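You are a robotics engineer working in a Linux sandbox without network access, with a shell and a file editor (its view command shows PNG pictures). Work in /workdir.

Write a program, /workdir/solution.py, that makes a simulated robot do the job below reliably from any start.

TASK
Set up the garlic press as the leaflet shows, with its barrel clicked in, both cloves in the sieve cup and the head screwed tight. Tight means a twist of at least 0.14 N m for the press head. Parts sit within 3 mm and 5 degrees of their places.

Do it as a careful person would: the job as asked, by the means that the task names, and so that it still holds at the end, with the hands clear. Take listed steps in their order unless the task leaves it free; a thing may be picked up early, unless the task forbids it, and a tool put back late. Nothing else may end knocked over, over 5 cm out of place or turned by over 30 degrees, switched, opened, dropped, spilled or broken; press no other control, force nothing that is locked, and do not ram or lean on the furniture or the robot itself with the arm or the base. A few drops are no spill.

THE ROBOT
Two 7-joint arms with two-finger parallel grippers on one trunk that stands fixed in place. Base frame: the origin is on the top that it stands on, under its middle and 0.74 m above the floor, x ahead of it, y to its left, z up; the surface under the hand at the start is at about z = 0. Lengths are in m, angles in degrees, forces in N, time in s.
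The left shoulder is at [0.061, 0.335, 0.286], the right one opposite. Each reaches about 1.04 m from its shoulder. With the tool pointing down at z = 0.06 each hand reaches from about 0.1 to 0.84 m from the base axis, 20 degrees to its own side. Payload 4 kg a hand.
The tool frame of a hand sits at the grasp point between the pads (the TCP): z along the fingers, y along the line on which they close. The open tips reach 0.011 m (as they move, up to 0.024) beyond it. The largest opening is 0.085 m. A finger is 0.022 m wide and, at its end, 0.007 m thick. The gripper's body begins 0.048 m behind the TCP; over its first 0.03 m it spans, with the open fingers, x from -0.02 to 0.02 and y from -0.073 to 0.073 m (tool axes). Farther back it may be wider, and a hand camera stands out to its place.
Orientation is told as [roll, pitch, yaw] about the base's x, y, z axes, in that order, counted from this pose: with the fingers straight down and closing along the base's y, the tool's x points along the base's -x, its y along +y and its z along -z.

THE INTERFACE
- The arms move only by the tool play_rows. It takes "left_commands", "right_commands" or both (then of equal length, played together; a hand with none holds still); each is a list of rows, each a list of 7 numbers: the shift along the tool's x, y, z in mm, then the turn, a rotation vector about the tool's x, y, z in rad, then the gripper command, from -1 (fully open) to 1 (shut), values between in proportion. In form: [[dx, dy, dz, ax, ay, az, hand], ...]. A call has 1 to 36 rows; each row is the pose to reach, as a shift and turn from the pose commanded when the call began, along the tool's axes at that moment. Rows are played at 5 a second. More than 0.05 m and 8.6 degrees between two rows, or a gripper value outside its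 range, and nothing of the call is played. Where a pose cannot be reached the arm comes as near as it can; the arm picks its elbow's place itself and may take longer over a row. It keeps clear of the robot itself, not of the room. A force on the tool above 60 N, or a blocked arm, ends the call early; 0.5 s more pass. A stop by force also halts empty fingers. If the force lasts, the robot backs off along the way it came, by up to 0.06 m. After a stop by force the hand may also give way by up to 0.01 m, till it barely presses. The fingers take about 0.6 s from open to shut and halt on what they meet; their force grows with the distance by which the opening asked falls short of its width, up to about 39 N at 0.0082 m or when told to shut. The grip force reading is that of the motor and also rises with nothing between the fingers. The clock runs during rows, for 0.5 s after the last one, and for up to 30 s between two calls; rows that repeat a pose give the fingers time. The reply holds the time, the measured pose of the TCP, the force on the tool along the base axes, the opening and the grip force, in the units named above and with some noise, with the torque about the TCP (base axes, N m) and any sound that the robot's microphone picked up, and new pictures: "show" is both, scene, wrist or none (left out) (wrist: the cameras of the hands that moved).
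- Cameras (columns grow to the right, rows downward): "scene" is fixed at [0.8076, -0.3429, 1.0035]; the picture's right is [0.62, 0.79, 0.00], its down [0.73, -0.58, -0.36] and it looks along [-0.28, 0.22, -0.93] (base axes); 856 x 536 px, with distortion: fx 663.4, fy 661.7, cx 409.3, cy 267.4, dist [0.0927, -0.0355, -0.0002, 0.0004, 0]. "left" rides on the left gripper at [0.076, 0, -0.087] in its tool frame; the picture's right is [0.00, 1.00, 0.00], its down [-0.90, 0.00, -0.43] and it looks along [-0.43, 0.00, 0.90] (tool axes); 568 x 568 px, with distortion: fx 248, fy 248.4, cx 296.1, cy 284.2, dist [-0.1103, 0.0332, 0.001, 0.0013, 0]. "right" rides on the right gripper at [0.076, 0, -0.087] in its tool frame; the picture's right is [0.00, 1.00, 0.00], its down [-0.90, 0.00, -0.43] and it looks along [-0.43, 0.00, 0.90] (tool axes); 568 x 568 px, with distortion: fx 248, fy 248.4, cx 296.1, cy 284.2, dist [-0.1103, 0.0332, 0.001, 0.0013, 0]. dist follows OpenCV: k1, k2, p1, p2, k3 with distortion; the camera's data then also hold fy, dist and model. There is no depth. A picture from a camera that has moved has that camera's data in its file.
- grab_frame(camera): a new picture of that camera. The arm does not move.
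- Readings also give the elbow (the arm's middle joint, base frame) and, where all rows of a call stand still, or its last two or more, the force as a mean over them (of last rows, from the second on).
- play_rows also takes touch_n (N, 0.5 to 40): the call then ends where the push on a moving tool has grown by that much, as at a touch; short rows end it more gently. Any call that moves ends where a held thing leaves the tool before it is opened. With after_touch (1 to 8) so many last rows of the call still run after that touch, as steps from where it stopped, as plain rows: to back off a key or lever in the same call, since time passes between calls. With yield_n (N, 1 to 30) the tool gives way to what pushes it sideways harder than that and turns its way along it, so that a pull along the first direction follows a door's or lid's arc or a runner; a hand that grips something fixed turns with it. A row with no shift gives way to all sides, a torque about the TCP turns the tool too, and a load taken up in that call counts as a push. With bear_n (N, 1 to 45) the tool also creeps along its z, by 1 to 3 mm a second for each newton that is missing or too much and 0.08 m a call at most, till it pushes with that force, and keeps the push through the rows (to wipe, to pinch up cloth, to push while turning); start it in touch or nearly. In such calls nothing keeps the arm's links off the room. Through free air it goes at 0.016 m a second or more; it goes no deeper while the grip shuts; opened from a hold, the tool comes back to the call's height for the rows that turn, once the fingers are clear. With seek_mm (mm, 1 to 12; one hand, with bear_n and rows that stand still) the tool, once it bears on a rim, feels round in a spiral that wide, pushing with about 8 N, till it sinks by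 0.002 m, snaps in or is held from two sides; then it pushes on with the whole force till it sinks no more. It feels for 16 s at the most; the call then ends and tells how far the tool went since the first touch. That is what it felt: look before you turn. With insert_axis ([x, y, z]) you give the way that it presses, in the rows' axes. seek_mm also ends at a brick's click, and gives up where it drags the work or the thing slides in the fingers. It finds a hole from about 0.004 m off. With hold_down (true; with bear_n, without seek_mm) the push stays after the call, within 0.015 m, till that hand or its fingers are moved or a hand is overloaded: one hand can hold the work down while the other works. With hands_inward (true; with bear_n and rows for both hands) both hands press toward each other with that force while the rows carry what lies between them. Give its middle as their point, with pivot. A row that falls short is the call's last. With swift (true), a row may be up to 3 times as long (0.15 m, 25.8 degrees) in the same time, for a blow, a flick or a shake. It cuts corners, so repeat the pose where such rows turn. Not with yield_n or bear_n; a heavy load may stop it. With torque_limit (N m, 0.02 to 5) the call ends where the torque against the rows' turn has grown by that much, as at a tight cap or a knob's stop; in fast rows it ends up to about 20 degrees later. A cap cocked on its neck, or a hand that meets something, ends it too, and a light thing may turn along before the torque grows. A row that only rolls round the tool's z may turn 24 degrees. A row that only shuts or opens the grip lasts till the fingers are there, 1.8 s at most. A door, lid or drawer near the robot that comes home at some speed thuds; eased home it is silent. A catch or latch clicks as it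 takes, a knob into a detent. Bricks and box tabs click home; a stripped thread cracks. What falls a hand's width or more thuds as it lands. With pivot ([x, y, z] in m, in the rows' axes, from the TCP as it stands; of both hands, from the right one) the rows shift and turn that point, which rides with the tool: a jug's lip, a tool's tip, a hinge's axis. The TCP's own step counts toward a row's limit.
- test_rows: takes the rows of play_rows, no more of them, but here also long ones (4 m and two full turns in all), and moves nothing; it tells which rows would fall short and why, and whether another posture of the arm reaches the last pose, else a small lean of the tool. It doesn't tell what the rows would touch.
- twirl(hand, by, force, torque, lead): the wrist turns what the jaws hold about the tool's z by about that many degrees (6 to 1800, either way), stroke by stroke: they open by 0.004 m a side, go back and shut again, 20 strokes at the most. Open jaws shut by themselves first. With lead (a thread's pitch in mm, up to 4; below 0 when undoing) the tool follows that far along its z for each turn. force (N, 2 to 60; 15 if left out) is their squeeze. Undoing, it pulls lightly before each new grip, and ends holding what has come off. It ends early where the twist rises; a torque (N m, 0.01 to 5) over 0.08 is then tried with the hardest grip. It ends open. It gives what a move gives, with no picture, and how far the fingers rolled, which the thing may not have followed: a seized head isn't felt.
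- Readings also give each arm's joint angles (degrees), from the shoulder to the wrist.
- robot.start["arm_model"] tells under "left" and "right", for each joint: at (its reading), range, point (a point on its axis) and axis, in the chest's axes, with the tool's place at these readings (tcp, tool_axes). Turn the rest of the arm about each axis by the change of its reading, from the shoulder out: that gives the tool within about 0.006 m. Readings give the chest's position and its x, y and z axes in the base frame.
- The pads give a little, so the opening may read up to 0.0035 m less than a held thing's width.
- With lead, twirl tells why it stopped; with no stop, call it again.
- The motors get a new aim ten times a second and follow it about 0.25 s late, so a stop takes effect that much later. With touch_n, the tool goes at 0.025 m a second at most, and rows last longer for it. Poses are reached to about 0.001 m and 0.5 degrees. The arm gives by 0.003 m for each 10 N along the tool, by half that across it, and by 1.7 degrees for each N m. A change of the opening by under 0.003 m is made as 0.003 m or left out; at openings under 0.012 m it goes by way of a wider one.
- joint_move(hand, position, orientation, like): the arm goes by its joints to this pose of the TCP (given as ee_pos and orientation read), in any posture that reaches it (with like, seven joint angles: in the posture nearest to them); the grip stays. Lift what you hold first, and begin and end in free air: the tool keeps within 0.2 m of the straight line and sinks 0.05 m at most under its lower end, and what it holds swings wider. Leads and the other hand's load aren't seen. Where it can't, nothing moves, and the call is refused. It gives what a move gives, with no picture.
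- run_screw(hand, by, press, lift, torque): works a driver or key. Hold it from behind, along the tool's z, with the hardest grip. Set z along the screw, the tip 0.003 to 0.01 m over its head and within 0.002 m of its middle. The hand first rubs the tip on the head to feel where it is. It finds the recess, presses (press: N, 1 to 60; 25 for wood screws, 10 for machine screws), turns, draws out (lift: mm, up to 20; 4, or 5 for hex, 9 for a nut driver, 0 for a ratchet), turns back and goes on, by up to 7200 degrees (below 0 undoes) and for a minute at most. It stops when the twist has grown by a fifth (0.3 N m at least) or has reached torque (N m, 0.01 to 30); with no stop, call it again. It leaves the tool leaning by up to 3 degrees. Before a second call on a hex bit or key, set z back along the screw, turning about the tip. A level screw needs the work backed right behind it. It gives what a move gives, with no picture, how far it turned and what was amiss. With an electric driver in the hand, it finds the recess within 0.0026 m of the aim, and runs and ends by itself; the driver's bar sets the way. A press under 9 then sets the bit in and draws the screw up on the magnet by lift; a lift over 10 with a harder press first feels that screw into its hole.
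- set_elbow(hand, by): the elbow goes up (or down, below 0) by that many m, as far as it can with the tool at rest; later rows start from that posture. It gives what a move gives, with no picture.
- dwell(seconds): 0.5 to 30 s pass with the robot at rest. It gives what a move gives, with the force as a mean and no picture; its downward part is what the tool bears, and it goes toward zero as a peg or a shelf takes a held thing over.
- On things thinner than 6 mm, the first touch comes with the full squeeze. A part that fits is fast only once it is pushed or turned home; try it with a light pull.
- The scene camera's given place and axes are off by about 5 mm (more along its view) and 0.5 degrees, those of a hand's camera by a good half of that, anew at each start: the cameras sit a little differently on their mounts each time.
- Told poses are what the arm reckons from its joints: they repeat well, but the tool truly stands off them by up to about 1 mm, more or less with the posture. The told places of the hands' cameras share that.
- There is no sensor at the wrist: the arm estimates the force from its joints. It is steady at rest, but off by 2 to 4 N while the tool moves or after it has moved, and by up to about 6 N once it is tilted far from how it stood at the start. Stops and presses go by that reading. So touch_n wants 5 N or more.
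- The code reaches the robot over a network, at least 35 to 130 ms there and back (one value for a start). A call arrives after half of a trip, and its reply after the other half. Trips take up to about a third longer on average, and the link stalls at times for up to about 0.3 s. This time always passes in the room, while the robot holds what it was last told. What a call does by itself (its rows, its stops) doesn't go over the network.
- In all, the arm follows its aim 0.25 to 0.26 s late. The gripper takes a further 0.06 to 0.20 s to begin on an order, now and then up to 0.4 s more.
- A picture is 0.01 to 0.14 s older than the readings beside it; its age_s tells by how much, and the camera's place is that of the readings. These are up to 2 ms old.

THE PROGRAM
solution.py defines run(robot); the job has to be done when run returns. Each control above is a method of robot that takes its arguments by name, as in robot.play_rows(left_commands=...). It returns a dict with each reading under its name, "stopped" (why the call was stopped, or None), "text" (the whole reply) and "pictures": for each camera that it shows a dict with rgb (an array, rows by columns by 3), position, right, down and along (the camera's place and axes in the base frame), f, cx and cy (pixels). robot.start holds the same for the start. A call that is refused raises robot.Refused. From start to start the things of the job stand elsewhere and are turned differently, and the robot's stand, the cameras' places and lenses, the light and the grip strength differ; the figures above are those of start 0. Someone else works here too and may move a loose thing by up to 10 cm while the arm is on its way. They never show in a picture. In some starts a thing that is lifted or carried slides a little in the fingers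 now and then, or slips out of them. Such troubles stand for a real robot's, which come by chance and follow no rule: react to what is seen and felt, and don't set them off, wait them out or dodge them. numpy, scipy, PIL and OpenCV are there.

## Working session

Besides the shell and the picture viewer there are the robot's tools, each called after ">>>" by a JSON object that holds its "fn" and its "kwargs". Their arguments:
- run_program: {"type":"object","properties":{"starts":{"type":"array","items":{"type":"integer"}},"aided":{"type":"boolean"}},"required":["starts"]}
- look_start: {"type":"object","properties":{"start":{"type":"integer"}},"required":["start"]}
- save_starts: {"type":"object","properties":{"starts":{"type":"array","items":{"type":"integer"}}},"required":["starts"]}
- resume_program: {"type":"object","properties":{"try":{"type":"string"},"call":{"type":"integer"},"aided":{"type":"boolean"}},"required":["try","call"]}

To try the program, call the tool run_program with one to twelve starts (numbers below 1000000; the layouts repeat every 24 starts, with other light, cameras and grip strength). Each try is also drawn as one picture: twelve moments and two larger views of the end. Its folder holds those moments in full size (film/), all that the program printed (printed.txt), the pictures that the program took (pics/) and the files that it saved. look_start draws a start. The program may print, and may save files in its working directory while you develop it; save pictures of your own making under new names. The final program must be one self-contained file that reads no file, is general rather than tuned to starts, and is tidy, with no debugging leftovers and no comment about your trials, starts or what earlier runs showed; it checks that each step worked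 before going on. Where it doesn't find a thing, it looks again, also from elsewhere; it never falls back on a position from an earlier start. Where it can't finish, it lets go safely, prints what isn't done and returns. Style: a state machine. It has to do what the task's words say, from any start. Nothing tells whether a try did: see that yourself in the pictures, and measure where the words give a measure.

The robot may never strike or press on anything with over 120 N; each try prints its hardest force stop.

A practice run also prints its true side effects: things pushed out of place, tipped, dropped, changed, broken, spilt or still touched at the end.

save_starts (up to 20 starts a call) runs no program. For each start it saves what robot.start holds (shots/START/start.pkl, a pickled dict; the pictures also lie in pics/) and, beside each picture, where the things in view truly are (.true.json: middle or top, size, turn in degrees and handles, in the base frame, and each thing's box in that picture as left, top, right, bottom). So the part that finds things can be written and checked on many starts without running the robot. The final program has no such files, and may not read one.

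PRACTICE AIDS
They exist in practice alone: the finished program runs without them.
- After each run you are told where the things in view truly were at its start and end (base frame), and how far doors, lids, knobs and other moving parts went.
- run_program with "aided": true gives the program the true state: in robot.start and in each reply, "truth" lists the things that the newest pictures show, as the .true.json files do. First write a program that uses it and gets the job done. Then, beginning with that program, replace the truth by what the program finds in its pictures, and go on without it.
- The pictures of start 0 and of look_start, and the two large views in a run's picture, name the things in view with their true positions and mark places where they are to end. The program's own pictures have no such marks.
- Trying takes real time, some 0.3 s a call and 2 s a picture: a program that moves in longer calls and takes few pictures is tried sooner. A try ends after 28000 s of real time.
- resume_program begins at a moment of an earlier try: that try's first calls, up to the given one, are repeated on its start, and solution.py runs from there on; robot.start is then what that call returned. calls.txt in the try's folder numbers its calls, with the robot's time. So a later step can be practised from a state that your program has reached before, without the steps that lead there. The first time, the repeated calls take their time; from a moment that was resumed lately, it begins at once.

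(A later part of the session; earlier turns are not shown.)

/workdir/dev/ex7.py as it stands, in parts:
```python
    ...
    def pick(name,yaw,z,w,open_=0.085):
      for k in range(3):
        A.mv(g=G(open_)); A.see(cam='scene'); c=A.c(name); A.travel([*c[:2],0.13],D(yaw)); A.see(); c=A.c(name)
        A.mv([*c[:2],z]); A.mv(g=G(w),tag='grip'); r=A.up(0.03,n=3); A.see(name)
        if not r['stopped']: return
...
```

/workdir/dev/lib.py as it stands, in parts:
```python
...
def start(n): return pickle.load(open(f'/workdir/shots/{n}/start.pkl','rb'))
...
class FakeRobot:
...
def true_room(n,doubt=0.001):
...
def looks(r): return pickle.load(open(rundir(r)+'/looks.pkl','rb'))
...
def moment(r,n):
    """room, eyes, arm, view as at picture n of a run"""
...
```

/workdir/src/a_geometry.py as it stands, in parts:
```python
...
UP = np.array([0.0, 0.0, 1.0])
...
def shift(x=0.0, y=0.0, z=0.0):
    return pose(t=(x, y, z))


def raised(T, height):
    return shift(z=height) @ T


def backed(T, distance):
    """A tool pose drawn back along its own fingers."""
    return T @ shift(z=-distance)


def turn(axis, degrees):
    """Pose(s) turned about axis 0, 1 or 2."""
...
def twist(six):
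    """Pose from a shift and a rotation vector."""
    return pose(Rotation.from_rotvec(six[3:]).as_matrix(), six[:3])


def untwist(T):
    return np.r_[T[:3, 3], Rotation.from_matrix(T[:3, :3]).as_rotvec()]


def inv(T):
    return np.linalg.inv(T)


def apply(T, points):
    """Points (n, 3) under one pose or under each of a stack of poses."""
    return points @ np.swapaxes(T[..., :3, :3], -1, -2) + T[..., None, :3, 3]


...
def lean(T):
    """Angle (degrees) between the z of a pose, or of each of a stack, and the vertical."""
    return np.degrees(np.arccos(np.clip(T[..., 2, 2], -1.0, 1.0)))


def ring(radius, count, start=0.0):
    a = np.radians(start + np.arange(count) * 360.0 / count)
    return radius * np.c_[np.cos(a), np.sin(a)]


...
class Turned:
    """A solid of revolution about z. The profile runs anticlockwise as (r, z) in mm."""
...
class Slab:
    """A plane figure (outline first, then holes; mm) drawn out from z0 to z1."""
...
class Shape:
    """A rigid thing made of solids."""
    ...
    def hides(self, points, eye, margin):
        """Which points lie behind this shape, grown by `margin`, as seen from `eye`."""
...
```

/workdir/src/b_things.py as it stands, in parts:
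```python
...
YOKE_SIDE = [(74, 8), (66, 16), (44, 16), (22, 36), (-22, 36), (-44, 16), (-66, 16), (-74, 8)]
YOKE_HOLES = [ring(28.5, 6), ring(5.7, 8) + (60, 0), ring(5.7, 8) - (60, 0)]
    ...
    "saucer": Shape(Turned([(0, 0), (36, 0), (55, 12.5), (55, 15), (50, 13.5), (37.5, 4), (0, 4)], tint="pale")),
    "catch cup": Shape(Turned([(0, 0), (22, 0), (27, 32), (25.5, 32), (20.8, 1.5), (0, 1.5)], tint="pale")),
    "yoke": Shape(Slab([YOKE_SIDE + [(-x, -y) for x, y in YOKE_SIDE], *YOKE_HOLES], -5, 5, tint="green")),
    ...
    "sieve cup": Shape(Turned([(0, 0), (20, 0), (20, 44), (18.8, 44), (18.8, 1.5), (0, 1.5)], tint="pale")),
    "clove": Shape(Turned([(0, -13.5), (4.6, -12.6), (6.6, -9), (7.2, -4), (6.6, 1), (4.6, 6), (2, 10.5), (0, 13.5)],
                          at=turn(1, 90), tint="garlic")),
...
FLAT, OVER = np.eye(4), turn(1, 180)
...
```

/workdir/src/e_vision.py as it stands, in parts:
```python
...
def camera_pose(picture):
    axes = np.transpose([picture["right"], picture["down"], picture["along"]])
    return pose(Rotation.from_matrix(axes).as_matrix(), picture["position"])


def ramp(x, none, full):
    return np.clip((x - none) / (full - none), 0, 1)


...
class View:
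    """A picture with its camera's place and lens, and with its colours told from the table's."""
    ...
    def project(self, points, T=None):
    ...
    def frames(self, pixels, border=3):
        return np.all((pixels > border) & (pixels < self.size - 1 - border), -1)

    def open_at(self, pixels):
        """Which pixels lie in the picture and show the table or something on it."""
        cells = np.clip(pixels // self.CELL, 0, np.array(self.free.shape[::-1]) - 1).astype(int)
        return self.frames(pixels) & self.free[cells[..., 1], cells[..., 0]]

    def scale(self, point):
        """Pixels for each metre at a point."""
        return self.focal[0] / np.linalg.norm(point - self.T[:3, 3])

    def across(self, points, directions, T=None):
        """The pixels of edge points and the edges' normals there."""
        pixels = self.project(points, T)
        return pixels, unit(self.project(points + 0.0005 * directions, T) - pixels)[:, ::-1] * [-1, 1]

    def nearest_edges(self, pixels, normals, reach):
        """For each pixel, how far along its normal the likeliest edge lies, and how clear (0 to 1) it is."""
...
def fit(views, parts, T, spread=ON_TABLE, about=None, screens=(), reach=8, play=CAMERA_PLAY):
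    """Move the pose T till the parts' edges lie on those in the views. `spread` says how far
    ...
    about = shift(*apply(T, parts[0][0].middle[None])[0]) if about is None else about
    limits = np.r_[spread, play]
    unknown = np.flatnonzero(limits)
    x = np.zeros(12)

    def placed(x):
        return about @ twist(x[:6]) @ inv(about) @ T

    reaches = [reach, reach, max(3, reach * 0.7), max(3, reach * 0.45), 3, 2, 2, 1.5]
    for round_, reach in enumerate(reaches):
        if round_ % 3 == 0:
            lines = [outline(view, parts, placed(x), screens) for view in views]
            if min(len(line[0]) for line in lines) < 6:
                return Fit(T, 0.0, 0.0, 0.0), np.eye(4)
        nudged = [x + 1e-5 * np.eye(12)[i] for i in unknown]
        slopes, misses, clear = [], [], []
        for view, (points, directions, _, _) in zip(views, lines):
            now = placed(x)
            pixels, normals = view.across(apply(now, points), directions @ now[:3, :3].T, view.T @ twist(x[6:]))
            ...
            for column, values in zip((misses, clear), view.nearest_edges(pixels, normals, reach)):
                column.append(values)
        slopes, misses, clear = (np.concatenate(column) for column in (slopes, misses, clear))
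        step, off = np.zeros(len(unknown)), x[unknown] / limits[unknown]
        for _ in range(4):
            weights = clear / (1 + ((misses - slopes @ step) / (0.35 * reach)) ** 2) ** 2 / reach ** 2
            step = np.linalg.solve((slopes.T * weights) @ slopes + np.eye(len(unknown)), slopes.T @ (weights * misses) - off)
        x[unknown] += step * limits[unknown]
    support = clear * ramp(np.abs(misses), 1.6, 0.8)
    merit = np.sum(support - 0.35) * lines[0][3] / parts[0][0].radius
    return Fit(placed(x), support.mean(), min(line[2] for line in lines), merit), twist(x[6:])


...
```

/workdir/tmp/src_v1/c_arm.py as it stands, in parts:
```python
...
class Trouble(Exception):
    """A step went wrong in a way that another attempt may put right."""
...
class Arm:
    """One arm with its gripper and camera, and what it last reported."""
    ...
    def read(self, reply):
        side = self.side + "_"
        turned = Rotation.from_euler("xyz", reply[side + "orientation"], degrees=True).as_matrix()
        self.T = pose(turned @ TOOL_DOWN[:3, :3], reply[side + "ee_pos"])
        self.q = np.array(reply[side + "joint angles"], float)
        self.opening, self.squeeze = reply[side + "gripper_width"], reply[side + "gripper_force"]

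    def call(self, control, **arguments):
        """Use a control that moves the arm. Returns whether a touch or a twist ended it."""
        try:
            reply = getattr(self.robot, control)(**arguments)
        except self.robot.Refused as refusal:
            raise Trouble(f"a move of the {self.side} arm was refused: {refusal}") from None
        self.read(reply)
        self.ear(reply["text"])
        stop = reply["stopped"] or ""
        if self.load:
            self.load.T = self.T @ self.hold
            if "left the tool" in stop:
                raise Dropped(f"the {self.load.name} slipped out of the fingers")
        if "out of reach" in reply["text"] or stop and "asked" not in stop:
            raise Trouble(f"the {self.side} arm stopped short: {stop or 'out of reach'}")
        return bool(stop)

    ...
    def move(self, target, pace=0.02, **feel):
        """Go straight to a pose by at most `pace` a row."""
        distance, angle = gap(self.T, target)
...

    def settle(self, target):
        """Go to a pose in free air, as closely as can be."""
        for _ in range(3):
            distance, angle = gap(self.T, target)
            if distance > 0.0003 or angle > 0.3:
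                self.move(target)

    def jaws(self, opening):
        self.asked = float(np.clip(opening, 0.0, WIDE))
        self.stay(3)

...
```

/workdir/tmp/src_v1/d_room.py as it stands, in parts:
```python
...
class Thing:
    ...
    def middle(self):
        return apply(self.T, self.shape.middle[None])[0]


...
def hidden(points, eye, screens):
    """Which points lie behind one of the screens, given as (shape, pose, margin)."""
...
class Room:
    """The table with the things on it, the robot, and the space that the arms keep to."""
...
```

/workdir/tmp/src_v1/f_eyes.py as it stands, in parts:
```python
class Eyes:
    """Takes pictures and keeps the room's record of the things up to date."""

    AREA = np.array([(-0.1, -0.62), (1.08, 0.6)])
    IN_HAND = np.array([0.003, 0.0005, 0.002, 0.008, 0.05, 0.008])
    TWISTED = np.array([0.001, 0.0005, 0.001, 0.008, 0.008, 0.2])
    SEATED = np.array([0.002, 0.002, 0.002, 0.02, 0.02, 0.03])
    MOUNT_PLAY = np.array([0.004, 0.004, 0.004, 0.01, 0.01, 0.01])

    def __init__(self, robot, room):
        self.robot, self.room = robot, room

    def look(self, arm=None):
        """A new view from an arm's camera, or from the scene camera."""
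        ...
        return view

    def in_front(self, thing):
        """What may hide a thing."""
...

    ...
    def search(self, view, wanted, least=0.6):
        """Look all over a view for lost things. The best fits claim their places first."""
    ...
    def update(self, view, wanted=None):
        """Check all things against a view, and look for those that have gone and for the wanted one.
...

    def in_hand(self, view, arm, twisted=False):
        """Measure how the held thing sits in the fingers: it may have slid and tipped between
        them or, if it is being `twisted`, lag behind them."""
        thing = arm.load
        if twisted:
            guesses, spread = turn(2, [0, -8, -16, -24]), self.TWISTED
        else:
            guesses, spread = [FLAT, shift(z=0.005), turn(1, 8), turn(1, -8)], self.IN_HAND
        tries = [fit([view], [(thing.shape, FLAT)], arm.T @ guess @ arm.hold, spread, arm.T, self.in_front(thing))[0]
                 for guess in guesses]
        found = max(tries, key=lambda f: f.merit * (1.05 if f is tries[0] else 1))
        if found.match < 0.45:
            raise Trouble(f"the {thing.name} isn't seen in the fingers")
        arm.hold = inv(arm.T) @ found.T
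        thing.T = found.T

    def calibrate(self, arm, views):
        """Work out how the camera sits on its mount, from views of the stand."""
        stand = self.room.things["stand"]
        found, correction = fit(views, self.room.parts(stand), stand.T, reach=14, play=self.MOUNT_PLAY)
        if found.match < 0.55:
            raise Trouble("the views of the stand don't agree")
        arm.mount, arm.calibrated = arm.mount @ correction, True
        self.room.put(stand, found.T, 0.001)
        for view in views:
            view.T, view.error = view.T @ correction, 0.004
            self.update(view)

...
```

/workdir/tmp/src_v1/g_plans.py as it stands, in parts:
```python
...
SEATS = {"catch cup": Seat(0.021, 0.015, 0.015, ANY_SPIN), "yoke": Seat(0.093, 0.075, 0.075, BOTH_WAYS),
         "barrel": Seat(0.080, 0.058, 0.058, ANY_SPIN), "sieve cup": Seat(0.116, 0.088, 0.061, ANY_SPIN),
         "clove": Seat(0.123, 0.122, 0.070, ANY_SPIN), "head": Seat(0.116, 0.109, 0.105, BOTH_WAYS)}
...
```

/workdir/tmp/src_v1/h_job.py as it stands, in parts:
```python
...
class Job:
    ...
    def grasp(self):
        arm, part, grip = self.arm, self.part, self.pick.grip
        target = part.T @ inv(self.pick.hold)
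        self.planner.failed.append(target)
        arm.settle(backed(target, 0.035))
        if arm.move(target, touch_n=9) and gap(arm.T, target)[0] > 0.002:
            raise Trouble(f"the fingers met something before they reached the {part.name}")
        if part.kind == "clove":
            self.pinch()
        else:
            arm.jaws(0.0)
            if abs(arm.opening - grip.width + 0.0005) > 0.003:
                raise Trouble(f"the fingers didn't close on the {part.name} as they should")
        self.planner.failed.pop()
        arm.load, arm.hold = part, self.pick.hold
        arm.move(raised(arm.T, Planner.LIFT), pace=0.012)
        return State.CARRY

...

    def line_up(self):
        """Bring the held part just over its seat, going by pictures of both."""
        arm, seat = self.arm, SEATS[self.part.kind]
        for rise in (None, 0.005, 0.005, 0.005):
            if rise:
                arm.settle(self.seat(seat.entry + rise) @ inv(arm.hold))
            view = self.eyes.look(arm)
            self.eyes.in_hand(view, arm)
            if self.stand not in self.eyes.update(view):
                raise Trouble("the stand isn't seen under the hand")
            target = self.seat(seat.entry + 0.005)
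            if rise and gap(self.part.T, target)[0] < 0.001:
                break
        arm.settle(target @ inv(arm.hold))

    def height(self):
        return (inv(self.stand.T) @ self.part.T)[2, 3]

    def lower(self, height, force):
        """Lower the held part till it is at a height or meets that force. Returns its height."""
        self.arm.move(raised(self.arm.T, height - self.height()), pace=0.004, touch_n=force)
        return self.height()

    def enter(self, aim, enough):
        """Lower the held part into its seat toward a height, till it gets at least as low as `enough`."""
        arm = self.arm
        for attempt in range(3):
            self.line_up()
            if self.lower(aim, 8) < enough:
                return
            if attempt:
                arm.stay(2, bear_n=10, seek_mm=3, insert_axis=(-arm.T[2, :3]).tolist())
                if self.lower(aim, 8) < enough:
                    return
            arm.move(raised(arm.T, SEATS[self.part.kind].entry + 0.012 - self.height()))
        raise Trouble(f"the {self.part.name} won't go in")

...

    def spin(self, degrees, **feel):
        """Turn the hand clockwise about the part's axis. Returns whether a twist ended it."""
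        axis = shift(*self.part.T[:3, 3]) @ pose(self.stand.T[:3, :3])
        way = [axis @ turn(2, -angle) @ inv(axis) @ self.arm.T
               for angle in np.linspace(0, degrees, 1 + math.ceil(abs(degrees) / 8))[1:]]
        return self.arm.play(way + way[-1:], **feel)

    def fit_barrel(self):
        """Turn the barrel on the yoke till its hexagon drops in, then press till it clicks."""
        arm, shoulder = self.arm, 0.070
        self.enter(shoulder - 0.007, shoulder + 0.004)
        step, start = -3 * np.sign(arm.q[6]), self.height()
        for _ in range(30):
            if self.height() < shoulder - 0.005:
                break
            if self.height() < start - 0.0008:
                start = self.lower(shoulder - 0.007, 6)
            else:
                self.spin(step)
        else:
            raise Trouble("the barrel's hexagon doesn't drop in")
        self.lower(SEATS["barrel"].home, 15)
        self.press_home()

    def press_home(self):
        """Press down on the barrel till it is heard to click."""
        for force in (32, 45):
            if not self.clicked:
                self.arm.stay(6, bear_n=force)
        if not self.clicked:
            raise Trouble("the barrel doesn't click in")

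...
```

View /workdir/tmp/m.png

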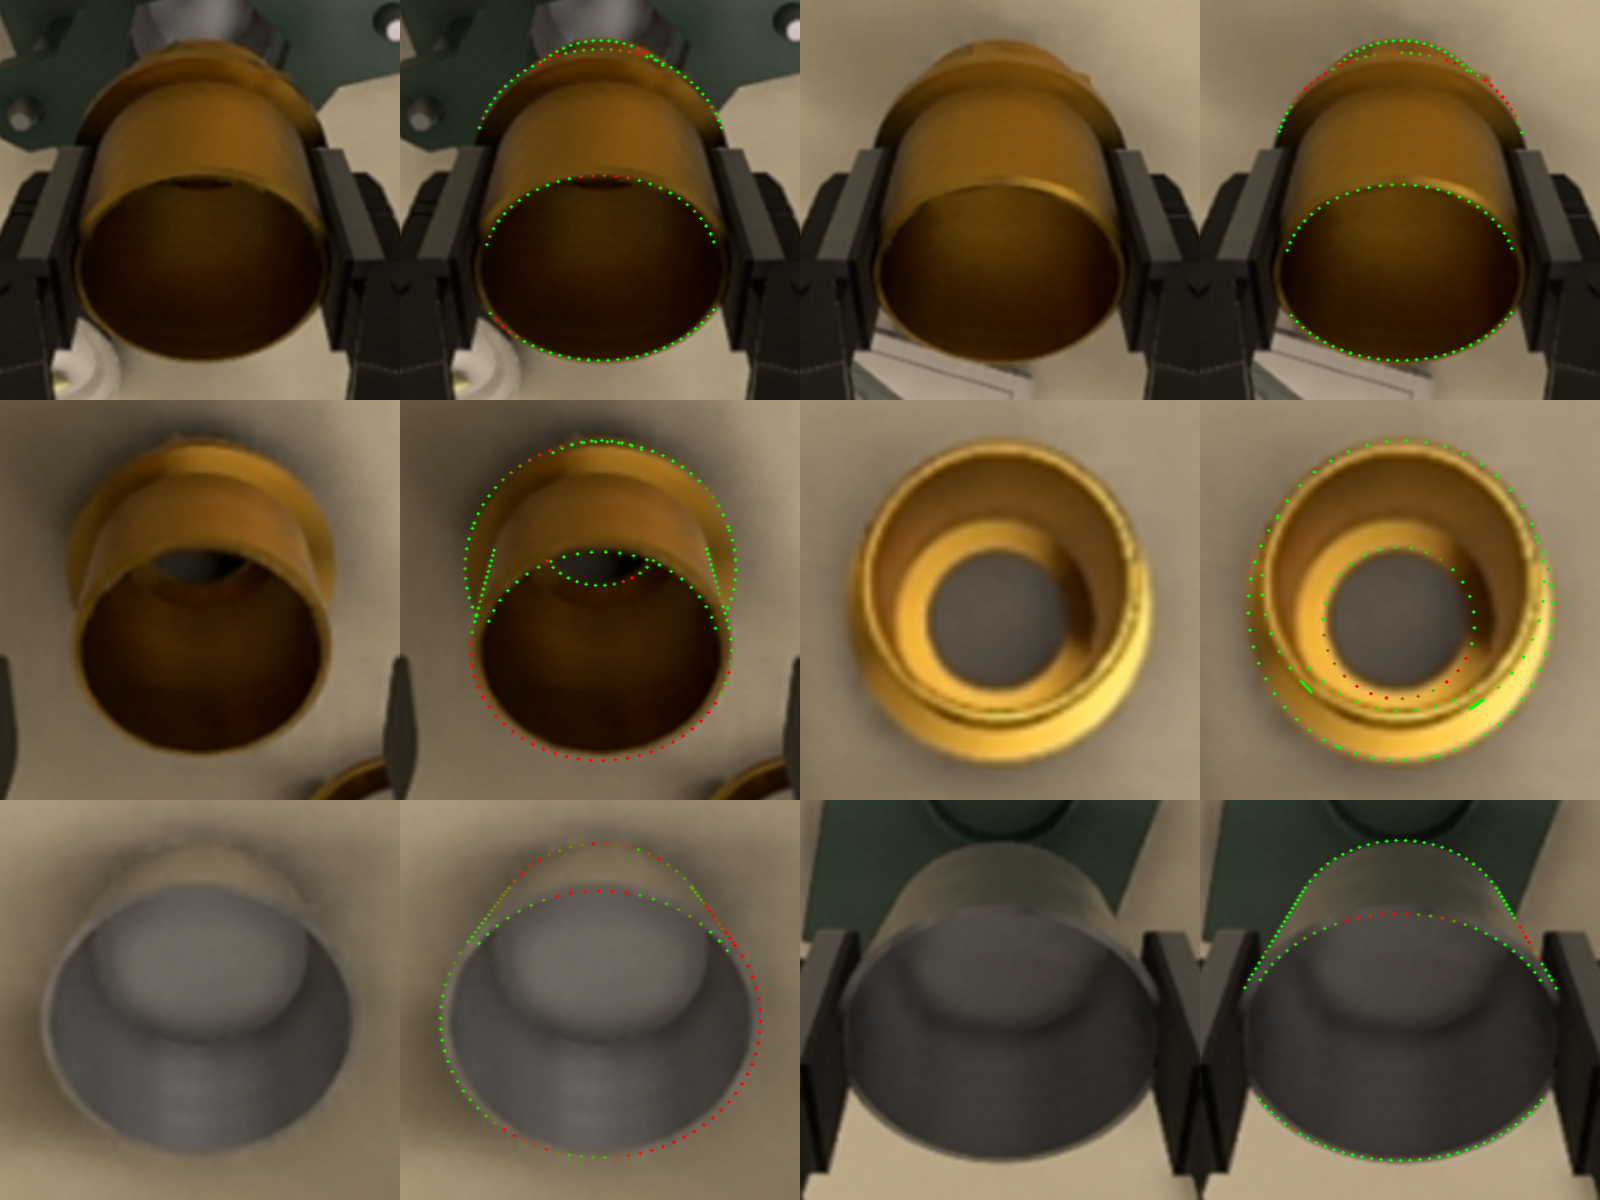

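```bash
cd /workdir; cat > dev/t_dims.py <<'E'
from lib import *
# residual of each profile corner (px and mm) for static things, per edge type, at true pose (xy refined over all views)
run=sys.argv[1]; L=looks(run); GAM=float(sys.argv[2])
def plain(v):
    g=cv2.GaussianBlur(v.rgb,(0,0),0.7)
    if GAM: v.detail=((g+1)/128)**GAM/GAM*0.6
for name in sys.argv[3:]:
    V=[]
    for n,l in L.items():
        a=[x for x,s in zip(l['arms'],('left','right')) if s==l['side']]
        th=l['things'][name]
        if not a or not a[0]['calibrated'] or th['T'] is None or a[0]['load']==name or th['lost']: continue
        d=np.linalg.norm(l['T'][:3,3]-th['T'][:3,3])
        if d<0.3 and len(V)<14: V.append(n)
    rows={}
    for n in V:
        room,eyes,arm,v=moment(run,n); t=room.things[name]; plain(v)
        f=fit([v],[(t.shape,FLAT)],t.T,screens=eyes.in_front(t),reach=4)[0]
        if f.seen<0.6: continue
        T=f.T; eye=apply(inv(T),v.T[None,:3,3])[0]; sc=v.scale(T[:3,3])/1000
        s=t.shape.solids[0]; steps=np.roll(s.profile,-1,0)-s.profile; out=[]
        for i,((r,z),b,a) in enumerate(zip(s.profile,np.roll(steps,1,0),steps)):
            if r>0 and b[0]*a[1]>b[1]*a[0]:
                ar=ring(1.0,72); seen=[dz*(ar@eye[:2]-r)>dr*(eye[2]-z) for dr,dz in(b,a)]
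                P=np.insert(r*ar,2,z,1); vis=~t.shape.hides(P,eye,-0.0002)&~hidden(apply(T,P),v.T[:3,3],[*v.screens,*eyes.in_front(t)])
                u,nr=v.across(apply(T,P),np.insert(ar[:,::-1]*[-1,1],2,0,1)@T[:3,:3].T)
                Jr=np.sum((v.project(apply(T,P+np.insert(ar,2,0,1)*1e-3))-u)*nr,1); Jz=np.sum((v.project(apply(T,P+UP*1e-3))-u)*nr,1)
                m,c=v.nearest_edges(u,nr,3); sg=np.sign(Jr)
                for typ,k in(('occl',seen[0]!=seen[1]),('crease',seen[0]&seen[1])):
                    for side,kk in(('near',Jz*sg<-0.25*abs(Jr)),('side',abs(Jz)<=0.25*abs(Jr)),('far',Jz*sg>0.25*abs(Jr))):
                        q=k&kk&vis&v.frames(u)
                        if q.sum()>5: rows.setdefault((round(r*1000,1),round(z*1000,1),typ,side),[]).append((np.median((m*sg)[q]),np.median(abs(Jr[q])),c[q].mean()))
    print(name,V)
    for k,x in rows.items(): print('  ',k,' '.join(f'{a/b:+.1f}/{b:.1f}/{c:.1f}' for a,b,c in x[:9]))
E
python dev/t_dims.py 19 0 barrel "catch cup"; python dev/t_dims.py 19 1 barrel "catch cup"
```

```text
barrel [20, 51, 53, 76, 80, 82, 152, 156, 158, 214, 218, 220, 276, 280]
   (np.float64(16.0), np.float64(0.0), 'occl', 'side') +0.3/0.9/0.9 -1.2/1.0/1.0 -0.4/1.0/0.9 -0.4/1.1/1.0 -0.8/1.0/1.0 -0.9/1.0/1.0
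   (np.float64(29.0), np.float64(23.0), 'occl', 'side') -0.6/1.0/1.0 -0.2/1.2/1.0 -0.5/1.5/1.0 -1.0/1.3/1.0 -1.6/1.2/1.0 -0.9/1.5/1.0 -0.9/1.3/1.0 -0.8/1.2/1.0 -1.1/1.5/1.0
   (np.float64(29.0), np.float64(26.2), 'occl', 'side') -0.8/1.0/0.7 -0.6/1.1/1.0 -0.5/1.5/1.0 -0.6/1.3/1.0 -0.6/1.1/1.0 -0.6/1.5/1.0 -0.5/1.3/1.0 -0.6/1.1/1.0 -0.5/1.5/1.0
   (np.float64(29.0), np.float64(26.2), 'crease', 'side') -0.6/1.0/1.0 +0.3/1.2/1.0 -0.1/1.5/1.0 -0.5/1.4/1.0 -0.9/1.2/1.0 -0.5/1.5/1.0 -0.5/1.4/1.0 -0.1/1.2/1.0 -0.5/1.5/1.0
   (np.float64(23.3), np.float64(58.0), 'occl', 'side') -0.4/1.2/0.7 +0.1/1.3/1.0 -0.6/1.8/0.8 -0.5/1.5/1.0 -0.2/1.3/1.0 -0.4/1.7/0.9 -0.1/1.6/1.0 -1.2/1.3/1.0 -0.2/1.8/1.0
   (np.float64(23.3), np.float64(58.0), 'occl', 'far') -0.3/1.2/0.3 -2.1/1.1/1.0 -1.8/1.4/0.8 -1.5/1.3/1.0 -0.9/1.1/1.0 -1.7/1.4/0.9 -1.5/1.4/1.0 -1.6/1.1/1.0 -1.4/1.4/0.9
   (np.float64(23.3), np.float64(58.0), 'crease', 'side') -0.5/1.2/0.9 +0.5/1.4/0.9 -0.1/1.8/1.0 +0.0/1.6/0.9 -0.1/1.4/0.9 +0.0/1.8/1.0 +0.1/1.6/0.9 +0.2/1.4/0.9 -0.1/1.8/1.0
   (np.float64(21.0), np.float64(58.0), 'occl', 'side') +0.2/1.2/1.0 +0.3/1.4/0.9 +0.2/1.8/1.0 +0.1/1.6/1.0 -0.3/1.4/1.0 +0.1/1.8/1.0 +0.1/1.6/1.0 +0.2/1.4/1.0 +0.1/1.8/1.0
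   (np.float64(21.0), np.float64(58.0), 'crease', 'side') -0.1/1.2/0.8 +0.2/1.3/1.0 +0.3/1.8/1.0 +0.3/1.5/1.0 +0.5/1.3/1.0 +0.2/1.7/1.0 +0.4/1.5/1.0 +0.7/1.3/1.0 +0.2/1.8/1.0
   (np.float64(21.0), np.float64(58.0), 'crease', 'far') -1.4/1.2/1.0 +0.2/1.1/1.0 +0.4/1.4/1.0 +0.8/1.3/1.0 +1.4/1.1/1.0 +0.6/1.4/1.0 +0.9/1.4/1.0 +0.6/1.1/1.0 +0.8/1.4/1.0
   (np.float64(16.0), np.float64(3.0), 'occl', 'side') -0.3/1.0/0.8
   (np.float64(16.0), np.float64(3.0), 'crease', 'side') +0.2/1.0/0.9 -1.6/1.0/1.0 -1.0/1.0/1.0 -1.0/1.2/1.0 -1.8/1.0/1.0 -0.9/1.0/1.0
   (np.float64(16.0), np.float64(0.0), 'occl', 'far') -1.0/0.9/1.0 -0.6/1.1/0.9 -0.2/1.0/1.0 +0.2/1.0/1.0 -0.4/1.1/1.0 -0.5/1.1/1.0 -0.7/0.9/1.0 -0.2/1.1/1.0 -0.3/1.1/1.0
   (np.float64(23.3), np.float64(58.0), 'crease', 'near') -0.9/1.3/1.0 +0.3/1.7/0.8 +0.2/1.6/0.7 -0.4/1.4/0.9 +0.5/1.7/0.7 +0.5/1.3/0.9 +0.1/1.8/0.7 +0.1/1.6/0.5 +0.3/1.3/0.9
   (np.float64(21.0), np.float64(58.0), 'occl', 'near') +0.2/1.3/1.0 +0.1/1.7/1.0 -0.1/1.5/1.0 -0.2/1.3/1.0 +0.1/1.7/1.0 +0.2/1.3/1.0 -0.0/1.7/1.0 -0.1/1.6/1.0 +0.1/1.3/1.0
   (np.float64(16.0), np.float64(3.0), 'crease', 'far') -2.1/1.0/1.0 -2.0/1.1/0.8 -1.5/1.1/1.0 -0.8/1.0/1.0 -1.8/1.1/1.0 -1.4/1.1/1.0 -1.9/1.0/1.0 -1.5/1.1/0.9 -1.5/1.1/1.0
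   (np.float64(22.0), np.float64(0.0), 'occl', 'near') -0.2/1.3/1.0 -0.4/1.2/1.0 -0.3/1.3/1.0 -0.4/1.3/1.0
   (np.float64(29.0), np.float64(23.0), 'occl', 'near') -0.3/1.5/1.0 -0.9/1.3/1.0 -0.7/1.5/1.0 -0.8/1.5/1.0
   (np.float64(29.0), np.float64(26.2), 'crease', 'near') +0.2/1.5/1.0 -0.0/1.4/1.0 +0.0/1.5/1.0 -0.3/1.5/1.0 -0.5/1.4/1.0
catch cup [18, 20, 46, 51, 53, 61, 65, 74, 91, 95, 98, 101, 105, 109]
   (np.float64(22.0), np.float64(0.0), 'occl', 'near') +0.2/1.1/0.2 -0.7/1.4/0.5
   (np.float64(22.0), np.float64(0.0), 'occl', 'side') -2.1/1.1/0.6 -0.2/1.4/0.5
   (np.float64(27.0), np.float64(32.0), 'occl', 'side') +0.1/1.3/0.9 -1.6/1.7/0.9 +0.2/1.7/1.0 +0.1/1.1/1.0
   (np.float64(27.0), np.float64(32.0), 'occl', 'far') -1.2/1.1/0.8 -1.2/1.3/0.9 +0.6/1.5/1.0
   (np.float64(27.0), np.float64(32.0), 'crease', 'near') +0.2/1.3/0.9 -1.3/1.7/0.7
   (np.float64(27.0), np.float64(32.0), 'crease', 'side') +0.4/1.3/0.9
   (np.float64(25.5), np.float64(32.0), 'occl', 'near') -0.2/1.3/0.8 +0.2/1.7/0.7
   (np.float64(25.5), np.float64(32.0), 'occl', 'side') -0.1/1.3/0.9
   (np.float64(25.5), np.float64(32.0), 'crease', 'side') -0.2/1.3/0.9 -0.2/1.7/0.9 -0.4/1.6/1.0 +1.3/1.1/1.0
   (np.float64(25.5), np.float64(32.0), 'crease', 'far') +0.2/1.1/0.8 -0.1/1.3/0.9 +0.1/1.5/0.9
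barrel [20, 51, 53, 76, 80, 82, 152, 156, 158, 214, 218, 220, 276, 280]
   (np.float64(16.0), np.float64(0.0), 'occl', 'side') +0.2/0.9/0.9 -0.8/1.0/0.7 -0.6/1.0/0.8 -0.8/1.1/0.8 -0.7/1.0/0.7 -0.6/1.0/0.7
   (np.float64(29.0), np.float64(23.0), 'occl', 'side') -0.5/1.0/1.0 -0.4/1.2/0.9 -0.7/1.5/0.8 -0.9/1.4/0.9 -0.5/1.2/0.9 -0.8/1.5/0.9 -0.4/1.3/0.9 -0.4/1.2/0.9 -1.1/1.5/0.9
   (np.float64(29.0), np.float64(26.2), 'occl', 'side') -0.6/1.0/0.7 -0.2/1.1/0.8 -0.2/1.5/0.8 -0.3/1.3/0.9 -0.3/1.1/0.9 -0.2/1.5/0.9 -0.1/1.3/1.0 -0.2/1.1/0.9 -0.3/1.5/0.9
   (np.float64(29.0), np.float64(26.2), 'crease', 'side') -0.5/1.0/1.0 +0.1/1.2/0.9 -0.3/1.5/0.7 -0.4/1.4/0.9 +0.0/1.2/0.9 -0.4/1.5/0.9 +0.0/1.4/0.9 +0.1/1.2/0.9 -0.5/1.5/0.9
   (np.float64(23.3), np.float64(58.0), 'occl', 'side') -0.1/1.2/0.7 +0.3/1.3/0.9 -0.3/1.8/0.6 -0.1/1.6/1.0 -0.1/1.3/0.9 -0.2/1.8/0.8 +0.0/1.6/0.9 -0.2/1.3/0.9 -0.0/1.8/0.9
   (np.float64(23.3), np.float64(58.0), 'occl', 'far') +0.1/1.2/0.4 -1.7/1.1/1.0 -1.2/1.4/1.0 -0.9/1.3/1.0 -1.0/1.1/1.0 -1.1/1.4/1.0 -1.3/1.4/1.0 -1.3/1.1/1.0 -0.7/1.4/1.0
   (np.float64(23.3), np.float64(58.0), 'crease', 'side') -0.8/1.2/1.0 +0.4/1.4/0.8 -0.2/1.8/0.8 +0.0/1.6/0.7 -0.1/1.4/0.7 -0.0/1.8/0.8 +0.2/1.6/0.8 +0.0/1.4/0.8 -0.1/1.8/0.9
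   (np.float64(21.0), np.float64(58.0), 'occl', 'side') +0.3/1.2/1.0 +0.3/1.4/0.9 +0.1/1.8/0.9 +0.1/1.6/0.9 +0.1/1.4/0.9 +0.1/1.8/0.9 +0.1/1.6/0.9 +0.1/1.4/0.9 +0.1/1.8/0.9
   (np.float64(21.0), np.float64(58.0), 'crease', 'side') -0.4/1.2/0.8 +0.4/1.3/1.0 +0.5/1.8/1.0 +0.4/1.5/1.0 +0.7/1.3/1.0 +0.4/1.8/1.0 +0.4/1.5/0.9 +0.7/1.3/0.9 +0.3/1.8/1.0
   (np.float64(21.0), np.float64(58.0), 'crease', 'far') -1.2/1.2/0.9 +0.6/1.1/1.0 +1.0/1.4/1.0 +1.3/1.3/1.0 +1.2/1.1/1.0 +1.1/1.4/1.0 +1.0/1.4/1.0 +1.0/1.1/1.0 +1.5/1.4/1.0
   (np.float64(16.0), np.float64(3.0), 'occl', 'side') -0.8/1.0/0.7
   (np.float64(16.0), np.float64(3.0), 'crease', 'side') +0.1/1.0/0.9 -1.2/1.0/0.7 -1.1/1.0/0.8 -1.2/1.2/0.8 -1.0/1.0/0.7 -1.2/1.1/0.5 -1.1/1.0/0.7
   (np.float64(16.0), np.float64(0.0), 'occl', 'far') -0.2/0.9/0.7 -0.4/1.1/0.6 -0.2/1.0/0.7 -0.9/0.9/0.7 -0.2/1.1/0.6 -1.0/1.1/0.8 -0.6/1.0/0.7 -0.0/1.1/0.6 -0.3/1.1/0.7
   (np.float64(23.3), np.float64(58.0), 'crease', 'near') +0.5/1.3/0.7 -0.0/1.8/0.5 -0.1/1.6/0.5 +0.2/1.3/0.8 +0.2/1.8/0.4 -0.0/1.3/0.8 -0.2/1.8/0.5 -0.3/1.6/0.2 -2.1/1.3/0.9
   (np.float64(21.0), np.float64(58.0), 'occl', 'near') +0.0/1.3/0.9 -0.1/1.7/0.9 -0.3/1.5/0.9 -0.1/1.3/0.9 +0.0/1.7/0.9 +0.0/1.3/0.9 -0.2/1.7/0.9 -0.2/1.6/0.9 +0.0/1.3/0.9
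   (np.float64(16.0), np.float64(3.0), 'crease', 'far') -1.4/1.0/0.7 -1.7/1.1/0.6 -1.5/1.1/0.7 -2.0/1.0/0.7 -1.7/1.1/0.6 -2.1/1.1/0.8 -1.6/1.0/0.7 -1.5/1.1/0.6 -1.4/1.1/0.7
   (np.float64(22.0), np.float64(0.0), 'occl', 'near') -0.6/1.3/0.8 -0.5/1.2/0.9 -0.3/1.3/0.8 +0.0/1.3/0.8
   (np.float64(29.0), np.float64(23.0), 'occl', 'near') -1.2/1.5/0.9 -1.0/1.3/0.9 -0.8/1.5/0.8 -0.4/1.5/0.8
   (np.float64(29.0), np.float64(26.2), 'crease', 'near') -0.3/1.5/0.9 -0.2/1.4/0.9 +0.1/1.5/0.8 +0.0/1.5/0.8
catch cup [18, 20, 46, 51, 53, 61, 65, 74, 91, 95, 98, 101, 105, 109]
   (np.float64(22.0), np.float64(0.0), 'occl', 'near') -0.3/1.1/0.2 -0.8/1.4/0.5
   (np.float64(22.0), np.float64(0.0), 'occl', 'side') -1.9/1.1/0.6 -0.3/1.4/0.5
   (np.float64(27.0), np.float64(32.0), 'occl', 'side') -0.0/1.3/0.9 -1.4/1.7/0.9 +0.1/1.7/1.0 +0.1/1.1/1.0
   (np.float64(27.0), np.float64(32.0), 'occl', 'far') -1.3/1.1/0.8 -1.2/1.3/0.9 +0.3/1.5/1.0
   (np.float64(27.0), np.float64(32.0), 'crease', 'near') +0.2/1.3/0.9 -1.3/1.7/0.7
   (np.float64(27.0), np.float64(32.0), 'crease', 'side') +0.4/1.3/0.9
   (np.float64(25.5), np.float64(32.0), 'occl', 'near') -0.2/1.3/0.8 +0.2/1.7/0.7
   (np.float64(25.5), np.float64(32.0), 'occl', 'side') -0.0/1.3/0.9
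   (np.float64(25.5), np.float64(32.0), 'crease', 'side') -0.1/1.3/0.9 -0.1/1.7/0.9 -0.2/1.7/1.0 +1.4/1.1/0.9
   (np.float64(25.5), np.float64(32.0), 'crease', 'far') +0.0/1.1/0.8 +0.0/1.3/0.9 +1.4/1.5/0.9
```

```bash
cd /workdir; python - <<'E'
p='src/b_things.py'; s=open(p).read()
a=s.index('    "catch cup": Shape'); b=s.index('    "clove": Shape')
s=s[:a]+'''    "catch cup": Shape(Turned([(0, 0), (21.7, 0), (26.4, 32), (20.5, 1.5), (0, 1.5)], tint="pale")),
    "yoke": Shape(Slab([YOKE_SIDE + [(-x, -y) for x, y in YOKE_SIDE], *YOKE_HOLES], -5, 5, tint="green")),
    "barrel": Shape(Turned([(15.3, 0), (21.7, 0), (21.7, 23.3), (28.5, 23.3), (28.5, 26.2), (23, 26.2), (23, 56.8),
                            (21.2, 58), (21.2, 3), (15.3, 3)], tint="brass"),
                    Slab([ring(25.5, 12), ring(21.2, 12)], 10, 23, tint="brass", shows=False)),
    "sieve cup": Shape(Turned([(0, 0), (19.8, 0), (19.8, 44), (18.5, 1.5), (0, 1.5)], tint="pale")),
'''+s[b:]
open(p,'w').write(s)
p='src/e_vision.py'; s=open(p).read()
s=s.replace('''    reaches = [reach, reach, max(3, reach * 0.7), max(3, reach * 0.45), 3, 2, 2, 1.5]
    for round_, reach in enumerate(reaches):
''','''    slack = max(0.8, 0.0005 * views[0].scale(about[:3, 3]))
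    for round_, reach in enumerate(np.maximum(reach * np.array([1, 1, 0.7, 0.45, 0, 0, 0]), slack * np.array([3, 3, 3, 3, 3, 2.5, 2]))):
''')
s=s.replace("ramp(np.abs(misses), 1.6, 0.8)","ramp(np.abs(misses), 2 * slack, slack)")
open(p,'w').write(s)

p='src/f_eyes.py'; s=open(p).read()
a=s.index('    def in_hand('); b=s.index('    def calibrate')
s=s[:a]+'''    def in_hand(self, view, arm, twisted=False):
        """See whether the held thing has moved between the pads, and if so how: it may have
        slid down and tipped or, while it is being `twisted`, have stayed behind them."""
        thing = arm.load
        if twisted:
            guesses, spread = arm.T @ turn(2, [0, -8, -16, -24]) @ arm.hold, self.TWISTED
        else:
            guesses, spread = [raised(thing.T, -drop) for drop in (0, 0.004, 0.009)], self.IN_HAND
            guesses += [*(arm.T @ turn(1, [-10, 10]) @ arm.hold)]
        parts, screens = [(thing.shape, FLAT)], self.in_front(thing)
        found = max((fit([view], parts, T, spread, arm.T, screens, 6)[0] for T in guesses), key=lambda f: f.merit)
        unmoved = fit([view], parts, thing.T, np.zeros(6), arm.T, screens, 0)[0]
        if max(found.match, unmoved.match) < 0.45:
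            raise Trouble(f"the {thing.name} isn't seen in the fingers")
        if twisted or unmoved.merit < 0.7 * found.merit:
            arm.hold, thing.T = inv(arm.T) @ found.T, found.T

'''+s[b:]
s=s.replace("IN_HAND = np.array([0.003, 0.0005, 0.002, 0.008, 0.05, 0.008])","IN_HAND = np.array([0.002, 0, 0.003, 0, 0.04, 0])")
s=s.replace("TWISTED = np.array([0.001, 0.0005, 0.001, 0.008, 0.008, 0.2])","TWISTED = np.array([0, 0, 0, 0, 0, 0.2])")
open(p,'w').write(s)

p='src/c_arm.py'; s=open(p).read()
a=s.index('    def settle('); b=s.index('    def jaws')
s=s[:a]+s[b:]
s=s.replace('''stop and "asked" not in stop:''','''stop and "asked" not in stop and "seek_mm" not in arguments:''')
open(p,'w').write(s)

p='src/h_job.py'; s=open(p).read()
s=s.replace("        arm.settle(backed(target, 0.035))\n","        arm.move(backed(target, 0.028))\n")
s=s.replace('''        arm.load, arm.hold = part, self.pick.hold
''','''        off = untwist(inv(arm.T) @ target)
        arm.load, arm.hold = part, twist(off * [1, 0, 1, 0, 1, 0]) @ self.pick.hold
''')
a=s.index('    def line_up('); b=s.index('    def height(')
s=s[:a]+'''    def line_up(self):
        """Bring the held part down to just over its seat, going by pictures of both."""
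        arm, seat = self.arm, SEATS[self.part.kind]
        for rise in (0.014, 0.004):
            view = self.eyes.look(arm)
            self.eyes.in_hand(view, arm)
            if self.stand not in self.eyes.update(view):
                raise Trouble("the stand isn't seen under the hand")
            arm.move(self.seat(seat.entry + rise) @ inv(arm.hold), pace=0.01)

'''+s[b:]
s=s.replace('''        self.arm.move(raised(self.arm.T, height - self.height()), pace=0.004, touch_n=force)''','''        self.arm.move(self.seat(height) @ inv(self.arm.hold), pace=0.004, touch_n=force)''')
s=s.replace('SEATS[self.part.kind].entry + 0.012 - self.height()','SEATS[self.part.kind].entry + 0.025 - self.height()')
a=s.index('    def fit_barrel('); b=s.index('    def press_home(')
s=s[:a]+'''    def fit_barrel(self):
        """Turn the barrel on the yoke, pressing lightly, till its hexagon drops in; then press till it clicks."""
        arm, shoulder = self.arm, 0.070
        self.enter(shoulder - 0.007, shoulder + 0.004)
        step = -11 * np.sign(arm.q[6])
        for aside in [(0, 0), *ring(0.001, 5)]:
            for _ in range(6):
                if self.height() < shoulder - 0.004:
                    self.lower(SEATS["barrel"].home, 15)
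                    return self.press_home()
                self.spin(step, pace=1.5, bear_n=7)
            step = -step
            arm.move(shift(*aside, 0.003) @ self.seat(shoulder) @ inv(arm.hold))
        raise Trouble("the barrel's hexagon doesn't drop in")

'''+s[b:]
s=s.replace("def spin(self, degrees, **feel):","def spin(self, degrees, pace=8.0, **feel):").replace("math.ceil(abs(degrees) / 8))","math.ceil(abs(degrees) / pace))")
open(p,'w').write(s)
E
python dev/build.py; cat dev/t_find.py; python dev/t_find.py scene 0 1 2 3 4 5 6 7 | cut -c1-200 | head -70
```

```text
from lib import *
ims=[]; cam=sys.argv[1]
AREA=np.array([(-0.05,-0.6),(1.05,0.6)])
for n in map(int,sys.argv[2:]):
    st=start(n); tr=truth(n); p=st['pictures'][cam]
    screens=robot_screens(st,cam); t0=time.time()
    im=p['rgb'].copy()
    v=View(p,camera_pose(p),screens)
    for kind in ['leaflet','stand','yoke','saucer','catch cup','sieve cup','barrel','head']:
        sh=SHAPES[kind]; t=time.time()
        S=seeds(v,sh,sh.solids[0].tint,AREA,0,4)
        fits=[recognise(v,kind,s) for s in S]
        fits=sorted([f for f in fits if f.T is not None],key=lambda f:-f.merit)
        TT=true_pose(kind,tr[kind]) if kind in tr else None
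        def d(f): return np.linalg.norm(apply(f.T,sh.middle[None])[0]-tr[kind]['centre'])*1000 if kind in tr else -1
        print(n,f'{kind:10s} {time.time()-t:.1f}s',' | '.join(f'{d(f):4.0f}mm lean{lean(f.T):4.0f} m{f.match:.2f} s{f.seen:.2f} M{f.merit:5.1f} f{fill(v,sh,f.T)[0]:.2f}' for f in fits))
        if fits: overlay(im,v,sh,fits[0].T)
        if kind=='leaflet' and TT is not None: v=View(p,camera_pose(p),screens+[(sh,TT,0.01)])
    ims.append(im)
montage(ims,2,'/workdir/tmp/m1.png')Traceback (most recent call last):
  File "/workdir/dev/t_find.py", line 11, in <module>
    S=seeds(v,sh,sh.solids[0].tint,AREA,0,4)
  File "/workdir/src/e_vision.py", line 194, in seeds
    inside, width = sample(view.tints[tint], pixels) * free, shape.radius / cell
                           ~~~~~~~~~~^^^^^^
KeyError: None
```

```bash
cd /workdir; cat > dev/t_search.py <<'E'
from lib import *
# full search on the start's scene picture; prints match of each find, '!' where wrong
import lib
for n in map(int,sys.argv[1:]):
    st=start(n); rb=FakeRobot(st); arms=[Arm(rb,s,None) for s in('left','right')]; room=Room(arms); eyes=Eyes(rb,room); tr=true_room(n)
    p=st['pictures']['scene']; v=View(p,camera_pose(p),room.screens()); v.error=0.02
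    rec=[]; old=lib.recognise
    def spy(*a,**k): f=old(*a,**k); rec.append((a[1],f)); return f
    lib.recognise=spy; t=time.time(); eyes.search(v,list(room.things.values())); lib.recognise=old; out=[]
    for k,th in room.things.items():
        T=tr.things[k]
        if k=='leaflet' or T.T is None: continue
        cands=[x for x in tr.things.values() if x.kind==th.kind and x.T is not None]
        if th.lost:
            near=[f for kk,f in rec if kk==th.kind and f.T is not None and np.linalg.norm(f.T[:3,3]-T.T[:3,3])<0.04]
            out.append(f"{k[:5]}:-"+(f"(m{near[0].match:.2f} s{near[0].seen:.2f})" if near else '' if not v.open_at(v.project(T.middle()[None]))[0] else '(NOSEED)'))
        else:
            d=min(np.linalg.norm(th.middle()-x.middle()) for x in cands); f=[f for kk,f in rec if f.T is th.T][0]
            out.append(f"{k[:5]}:{f.match:.2f}"+('!!!WRONG' if d>0.03 or abs(lean(th.T)-lean(T.T))>10 else ''))
    print(n,' '.join(out),f'{time.time()-t:.0f}s',flush=True)
E
(python dev/t_search.py $(seq 0 19) > tmp/a.txt 2>&1 &  python dev/t_search.py $(seq 20 39) > tmp/b.txt 2>&1; wait); cat tmp/a.txt tmp/b.txt
```

```text
0 stand:0.79 sauce:0.60 catch:0.87 yoke:0.94 barre:0.89 sieve:0.78!!!WRONG head:0.74 first:0.83 secon:0.81 13s
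1 stand:0.88 sauce:0.84 catch:0.82 yoke:0.95 barre:0.84 sieve:0.78 head:0.82 first:0.83 secon:0.84 11s
2 stand:0.89 sauce:0.68 catch:0.84 yoke:0.95 barre:0.84 sieve:0.85!!!WRONG head:- first:0.82 secon:0.81 9s
3 stand:0.88 sauce:0.89 catch:0.84 yoke:0.95 barre:0.89 sieve:0.86 head:0.90 first:0.79 secon:0.79 10s
4 stand:0.89 sauce:0.67 catch:0.67!!!WRONG yoke:0.91 barre:0.87 sieve:0.98!!!WRONG head:0.83 first:0.85 secon:0.79 11s
5 stand:0.86 sauce:0.71 catch:0.80!!!WRONG yoke:0.94 barre:0.86 sieve:0.68!!!WRONG head:0.67 first:0.87 secon:0.78 11s
6 stand:0.92 sauce:0.80 catch:0.84 yoke:0.97 barre:0.90 sieve:0.76 head:0.85 first:0.89 secon:0.75 14s
7 stand:0.89 sauce:0.91 catch:0.71 yoke:0.93 barre:0.92 sieve:0.70 head:0.71 first:0.83 secon:0.83 13s
8 stand:0.85 sauce:-(m0.97 s0.42) catch:0.89 yoke:0.96 barre:0.91 sieve:0.78 head:0.80 first:0.80 secon:-(m0.80 s1.00) 11s
9 stand:0.88 sauce:0.67 catch:-(m0.83 s0.73) yoke:0.96 barre:0.85 sieve:0.84!!!WRONG head:0.76 first:0.83 secon:0.79 12s
10 stand:0.88 sauce:0.86 catch:0.76 yoke:0.95 barre:0.88 sieve:0.81 head:0.74 first:0.86 secon:0.85 13s
11 stand:0.90 sauce:0.78 catch:0.79 yoke:0.93 barre:0.93 sieve:0.88 head:0.89 first:0.85 secon:0.86 11s
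12 stand:0.90 sauce:0.65 catch:0.86 yoke:0.96 barre:0.92 sieve:0.85 head:0.84 first:0.87 secon:0.81 12s
13 stand:0.90 sauce:0.70 catch:0.80 yoke:0.94 barre:0.85 sieve:0.73 head:0.78 first:0.83 secon:0.72 12s
14 stand:0.88 sauce:0.74 catch:0.85 yoke:0.95 barre:0.89 sieve:0.82 head:0.86 first:0.85 secon:0.84 12s
15 stand:0.85 sauce:0.82 catch:0.76 yoke:0.93 barre:0.89 sieve:0.80 head:0.77 first:0.85 secon:0.79 12s
16 stand:0.88 sauce:0.70 catch:0.66!!!WRONG yoke:0.95 barre:0.92 sieve:0.81 head:0.76 first:0.83 secon:0.86 11s
17 stand:0.88 sauce:0.88 catch:0.68!!!WRONG yoke:0.91 barre:0.79 sieve:0.78 head:0.78 first:0.82 secon:-(m0.82 s1.00) 12s
18 stand:0.91 sauce:0.69 catch:0.86 yoke:0.95 barre:0.91 sieve:0.79 head:0.82 first:0.81 secon:0.77 13s
19 stand:0.91 sauce:0.76 catch:0.81 yoke:0.95 barre:0.95 sieve:0.80 head:0.87 first:0.86 secon:0.75 12s
20 stand:0.93 sauce:- catch:0.82 yoke:0.94 barre:0.91 sieve:0.89 head:0.79 first:- secon:- 11s
21 stand:0.92 sauce:0.82 catch:0.89 yoke:0.95 barre:0.89 sieve:0.80 head:0.93 first:0.86 secon:0.85 11s
22 stand:0.90 sauce:-(NOSEED) catch:0.87 yoke:0.94 barre:0.94 sieve:0.81 head:0.92 first:0.86 secon:0.83 12s
23 stand:0.91 sauce:0.61 catch:0.87 yoke:0.95 barre:0.84 sieve:0.81 head:0.87 first:0.86 secon:0.88 12s
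24 stand:-(m0.98 s0.25) sauce:-(m0.92 s0.43) catch:0.86 yoke:0.96 barre:0.82 sieve:0.69 head:0.88 first:0.84 secon:0.88 12s
25 stand:0.89 sauce:0.76 catch:0.78 yoke:0.93 barre:0.86 sieve:0.76 head:0.86 first:0.81 secon:0.78 12s
26 stand:0.86 sauce:0.81 catch:0.79 yoke:0.95 barre:0.88 sieve:0.69 head:- first:0.85 secon:0.87 12s
27 stand:0.88 sauce:0.67 catch:0.88 yoke:0.93 barre:0.77 sieve:0.85 head:0.86 first:0.81 secon:0.75 13s
28 stand:0.90 sauce:0.88 catch:0.74 yoke:0.96 barre:0.95 sieve:- head:- first:0.88 secon:0.88 10s
29 stand:0.82 sauce:0.76 catch:0.72 yoke:0.97 barre:-(m0.59 s0.76) sieve:-(NOSEED) head:0.64!!!WRONG first:0.90 secon:0.87 13s
30 stand:0.90 sauce:0.83 catch:0.82 yoke:0.96 barre:0.88 sieve:0.88 head:0.81 first:0.83 secon:0.91 11s
31 stand:0.85 sauce:0.79 catch:0.75 yoke:0.95 barre:0.84 sieve:0.69 head:0.81 first:0.86 secon:0.78 14s
32 stand:0.86 sauce:0.73 catch:0.90 yoke:0.96 barre:0.91 sieve:0.74 head:0.91 first:0.78 secon:0.75 12s
33 stand:0.89 sauce:0.68 catch:-(m0.93 s0.88) yoke:0.96 barre:0.86 sieve:0.87!!!WRONG head:0.74 first:0.87 secon:0.76 12s
34 stand:0.87 sauce:0.62 catch:0.74 yoke:0.94 barre:0.91 sieve:0.79 head:0.69 first:0.79 secon:0.76 13s
35 stand:0.94 sauce:0.71 catch:0.81 yoke:0.96 barre:0.92 sieve:0.93 head:0.75 first:0.87 secon:0.79 12s
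36 stand:- sauce:0.96 catch:0.80 yoke:0.98 barre:0.91 sieve:- head:0.84 first:0.88 secon:0.90 12s
37 stand:0.92 sauce:0.73 catch:0.82 yoke:0.94 barre:0.73 sieve:0.83 head:0.83 first:0.78 secon:0.77 12s
38 stand:0.85 sauce:0.89 catch:0.84 yoke:0.95 barre:0.85 sieve:0.85 head:0.74 first:0.86 secon:0.91 12s
39 stand:0.88 sauce:0.71 catch:0.79 yoke:0.96 barre:0.88 sieve:0.85 head:0.88 first:0.85 secon:0.81 12s
```

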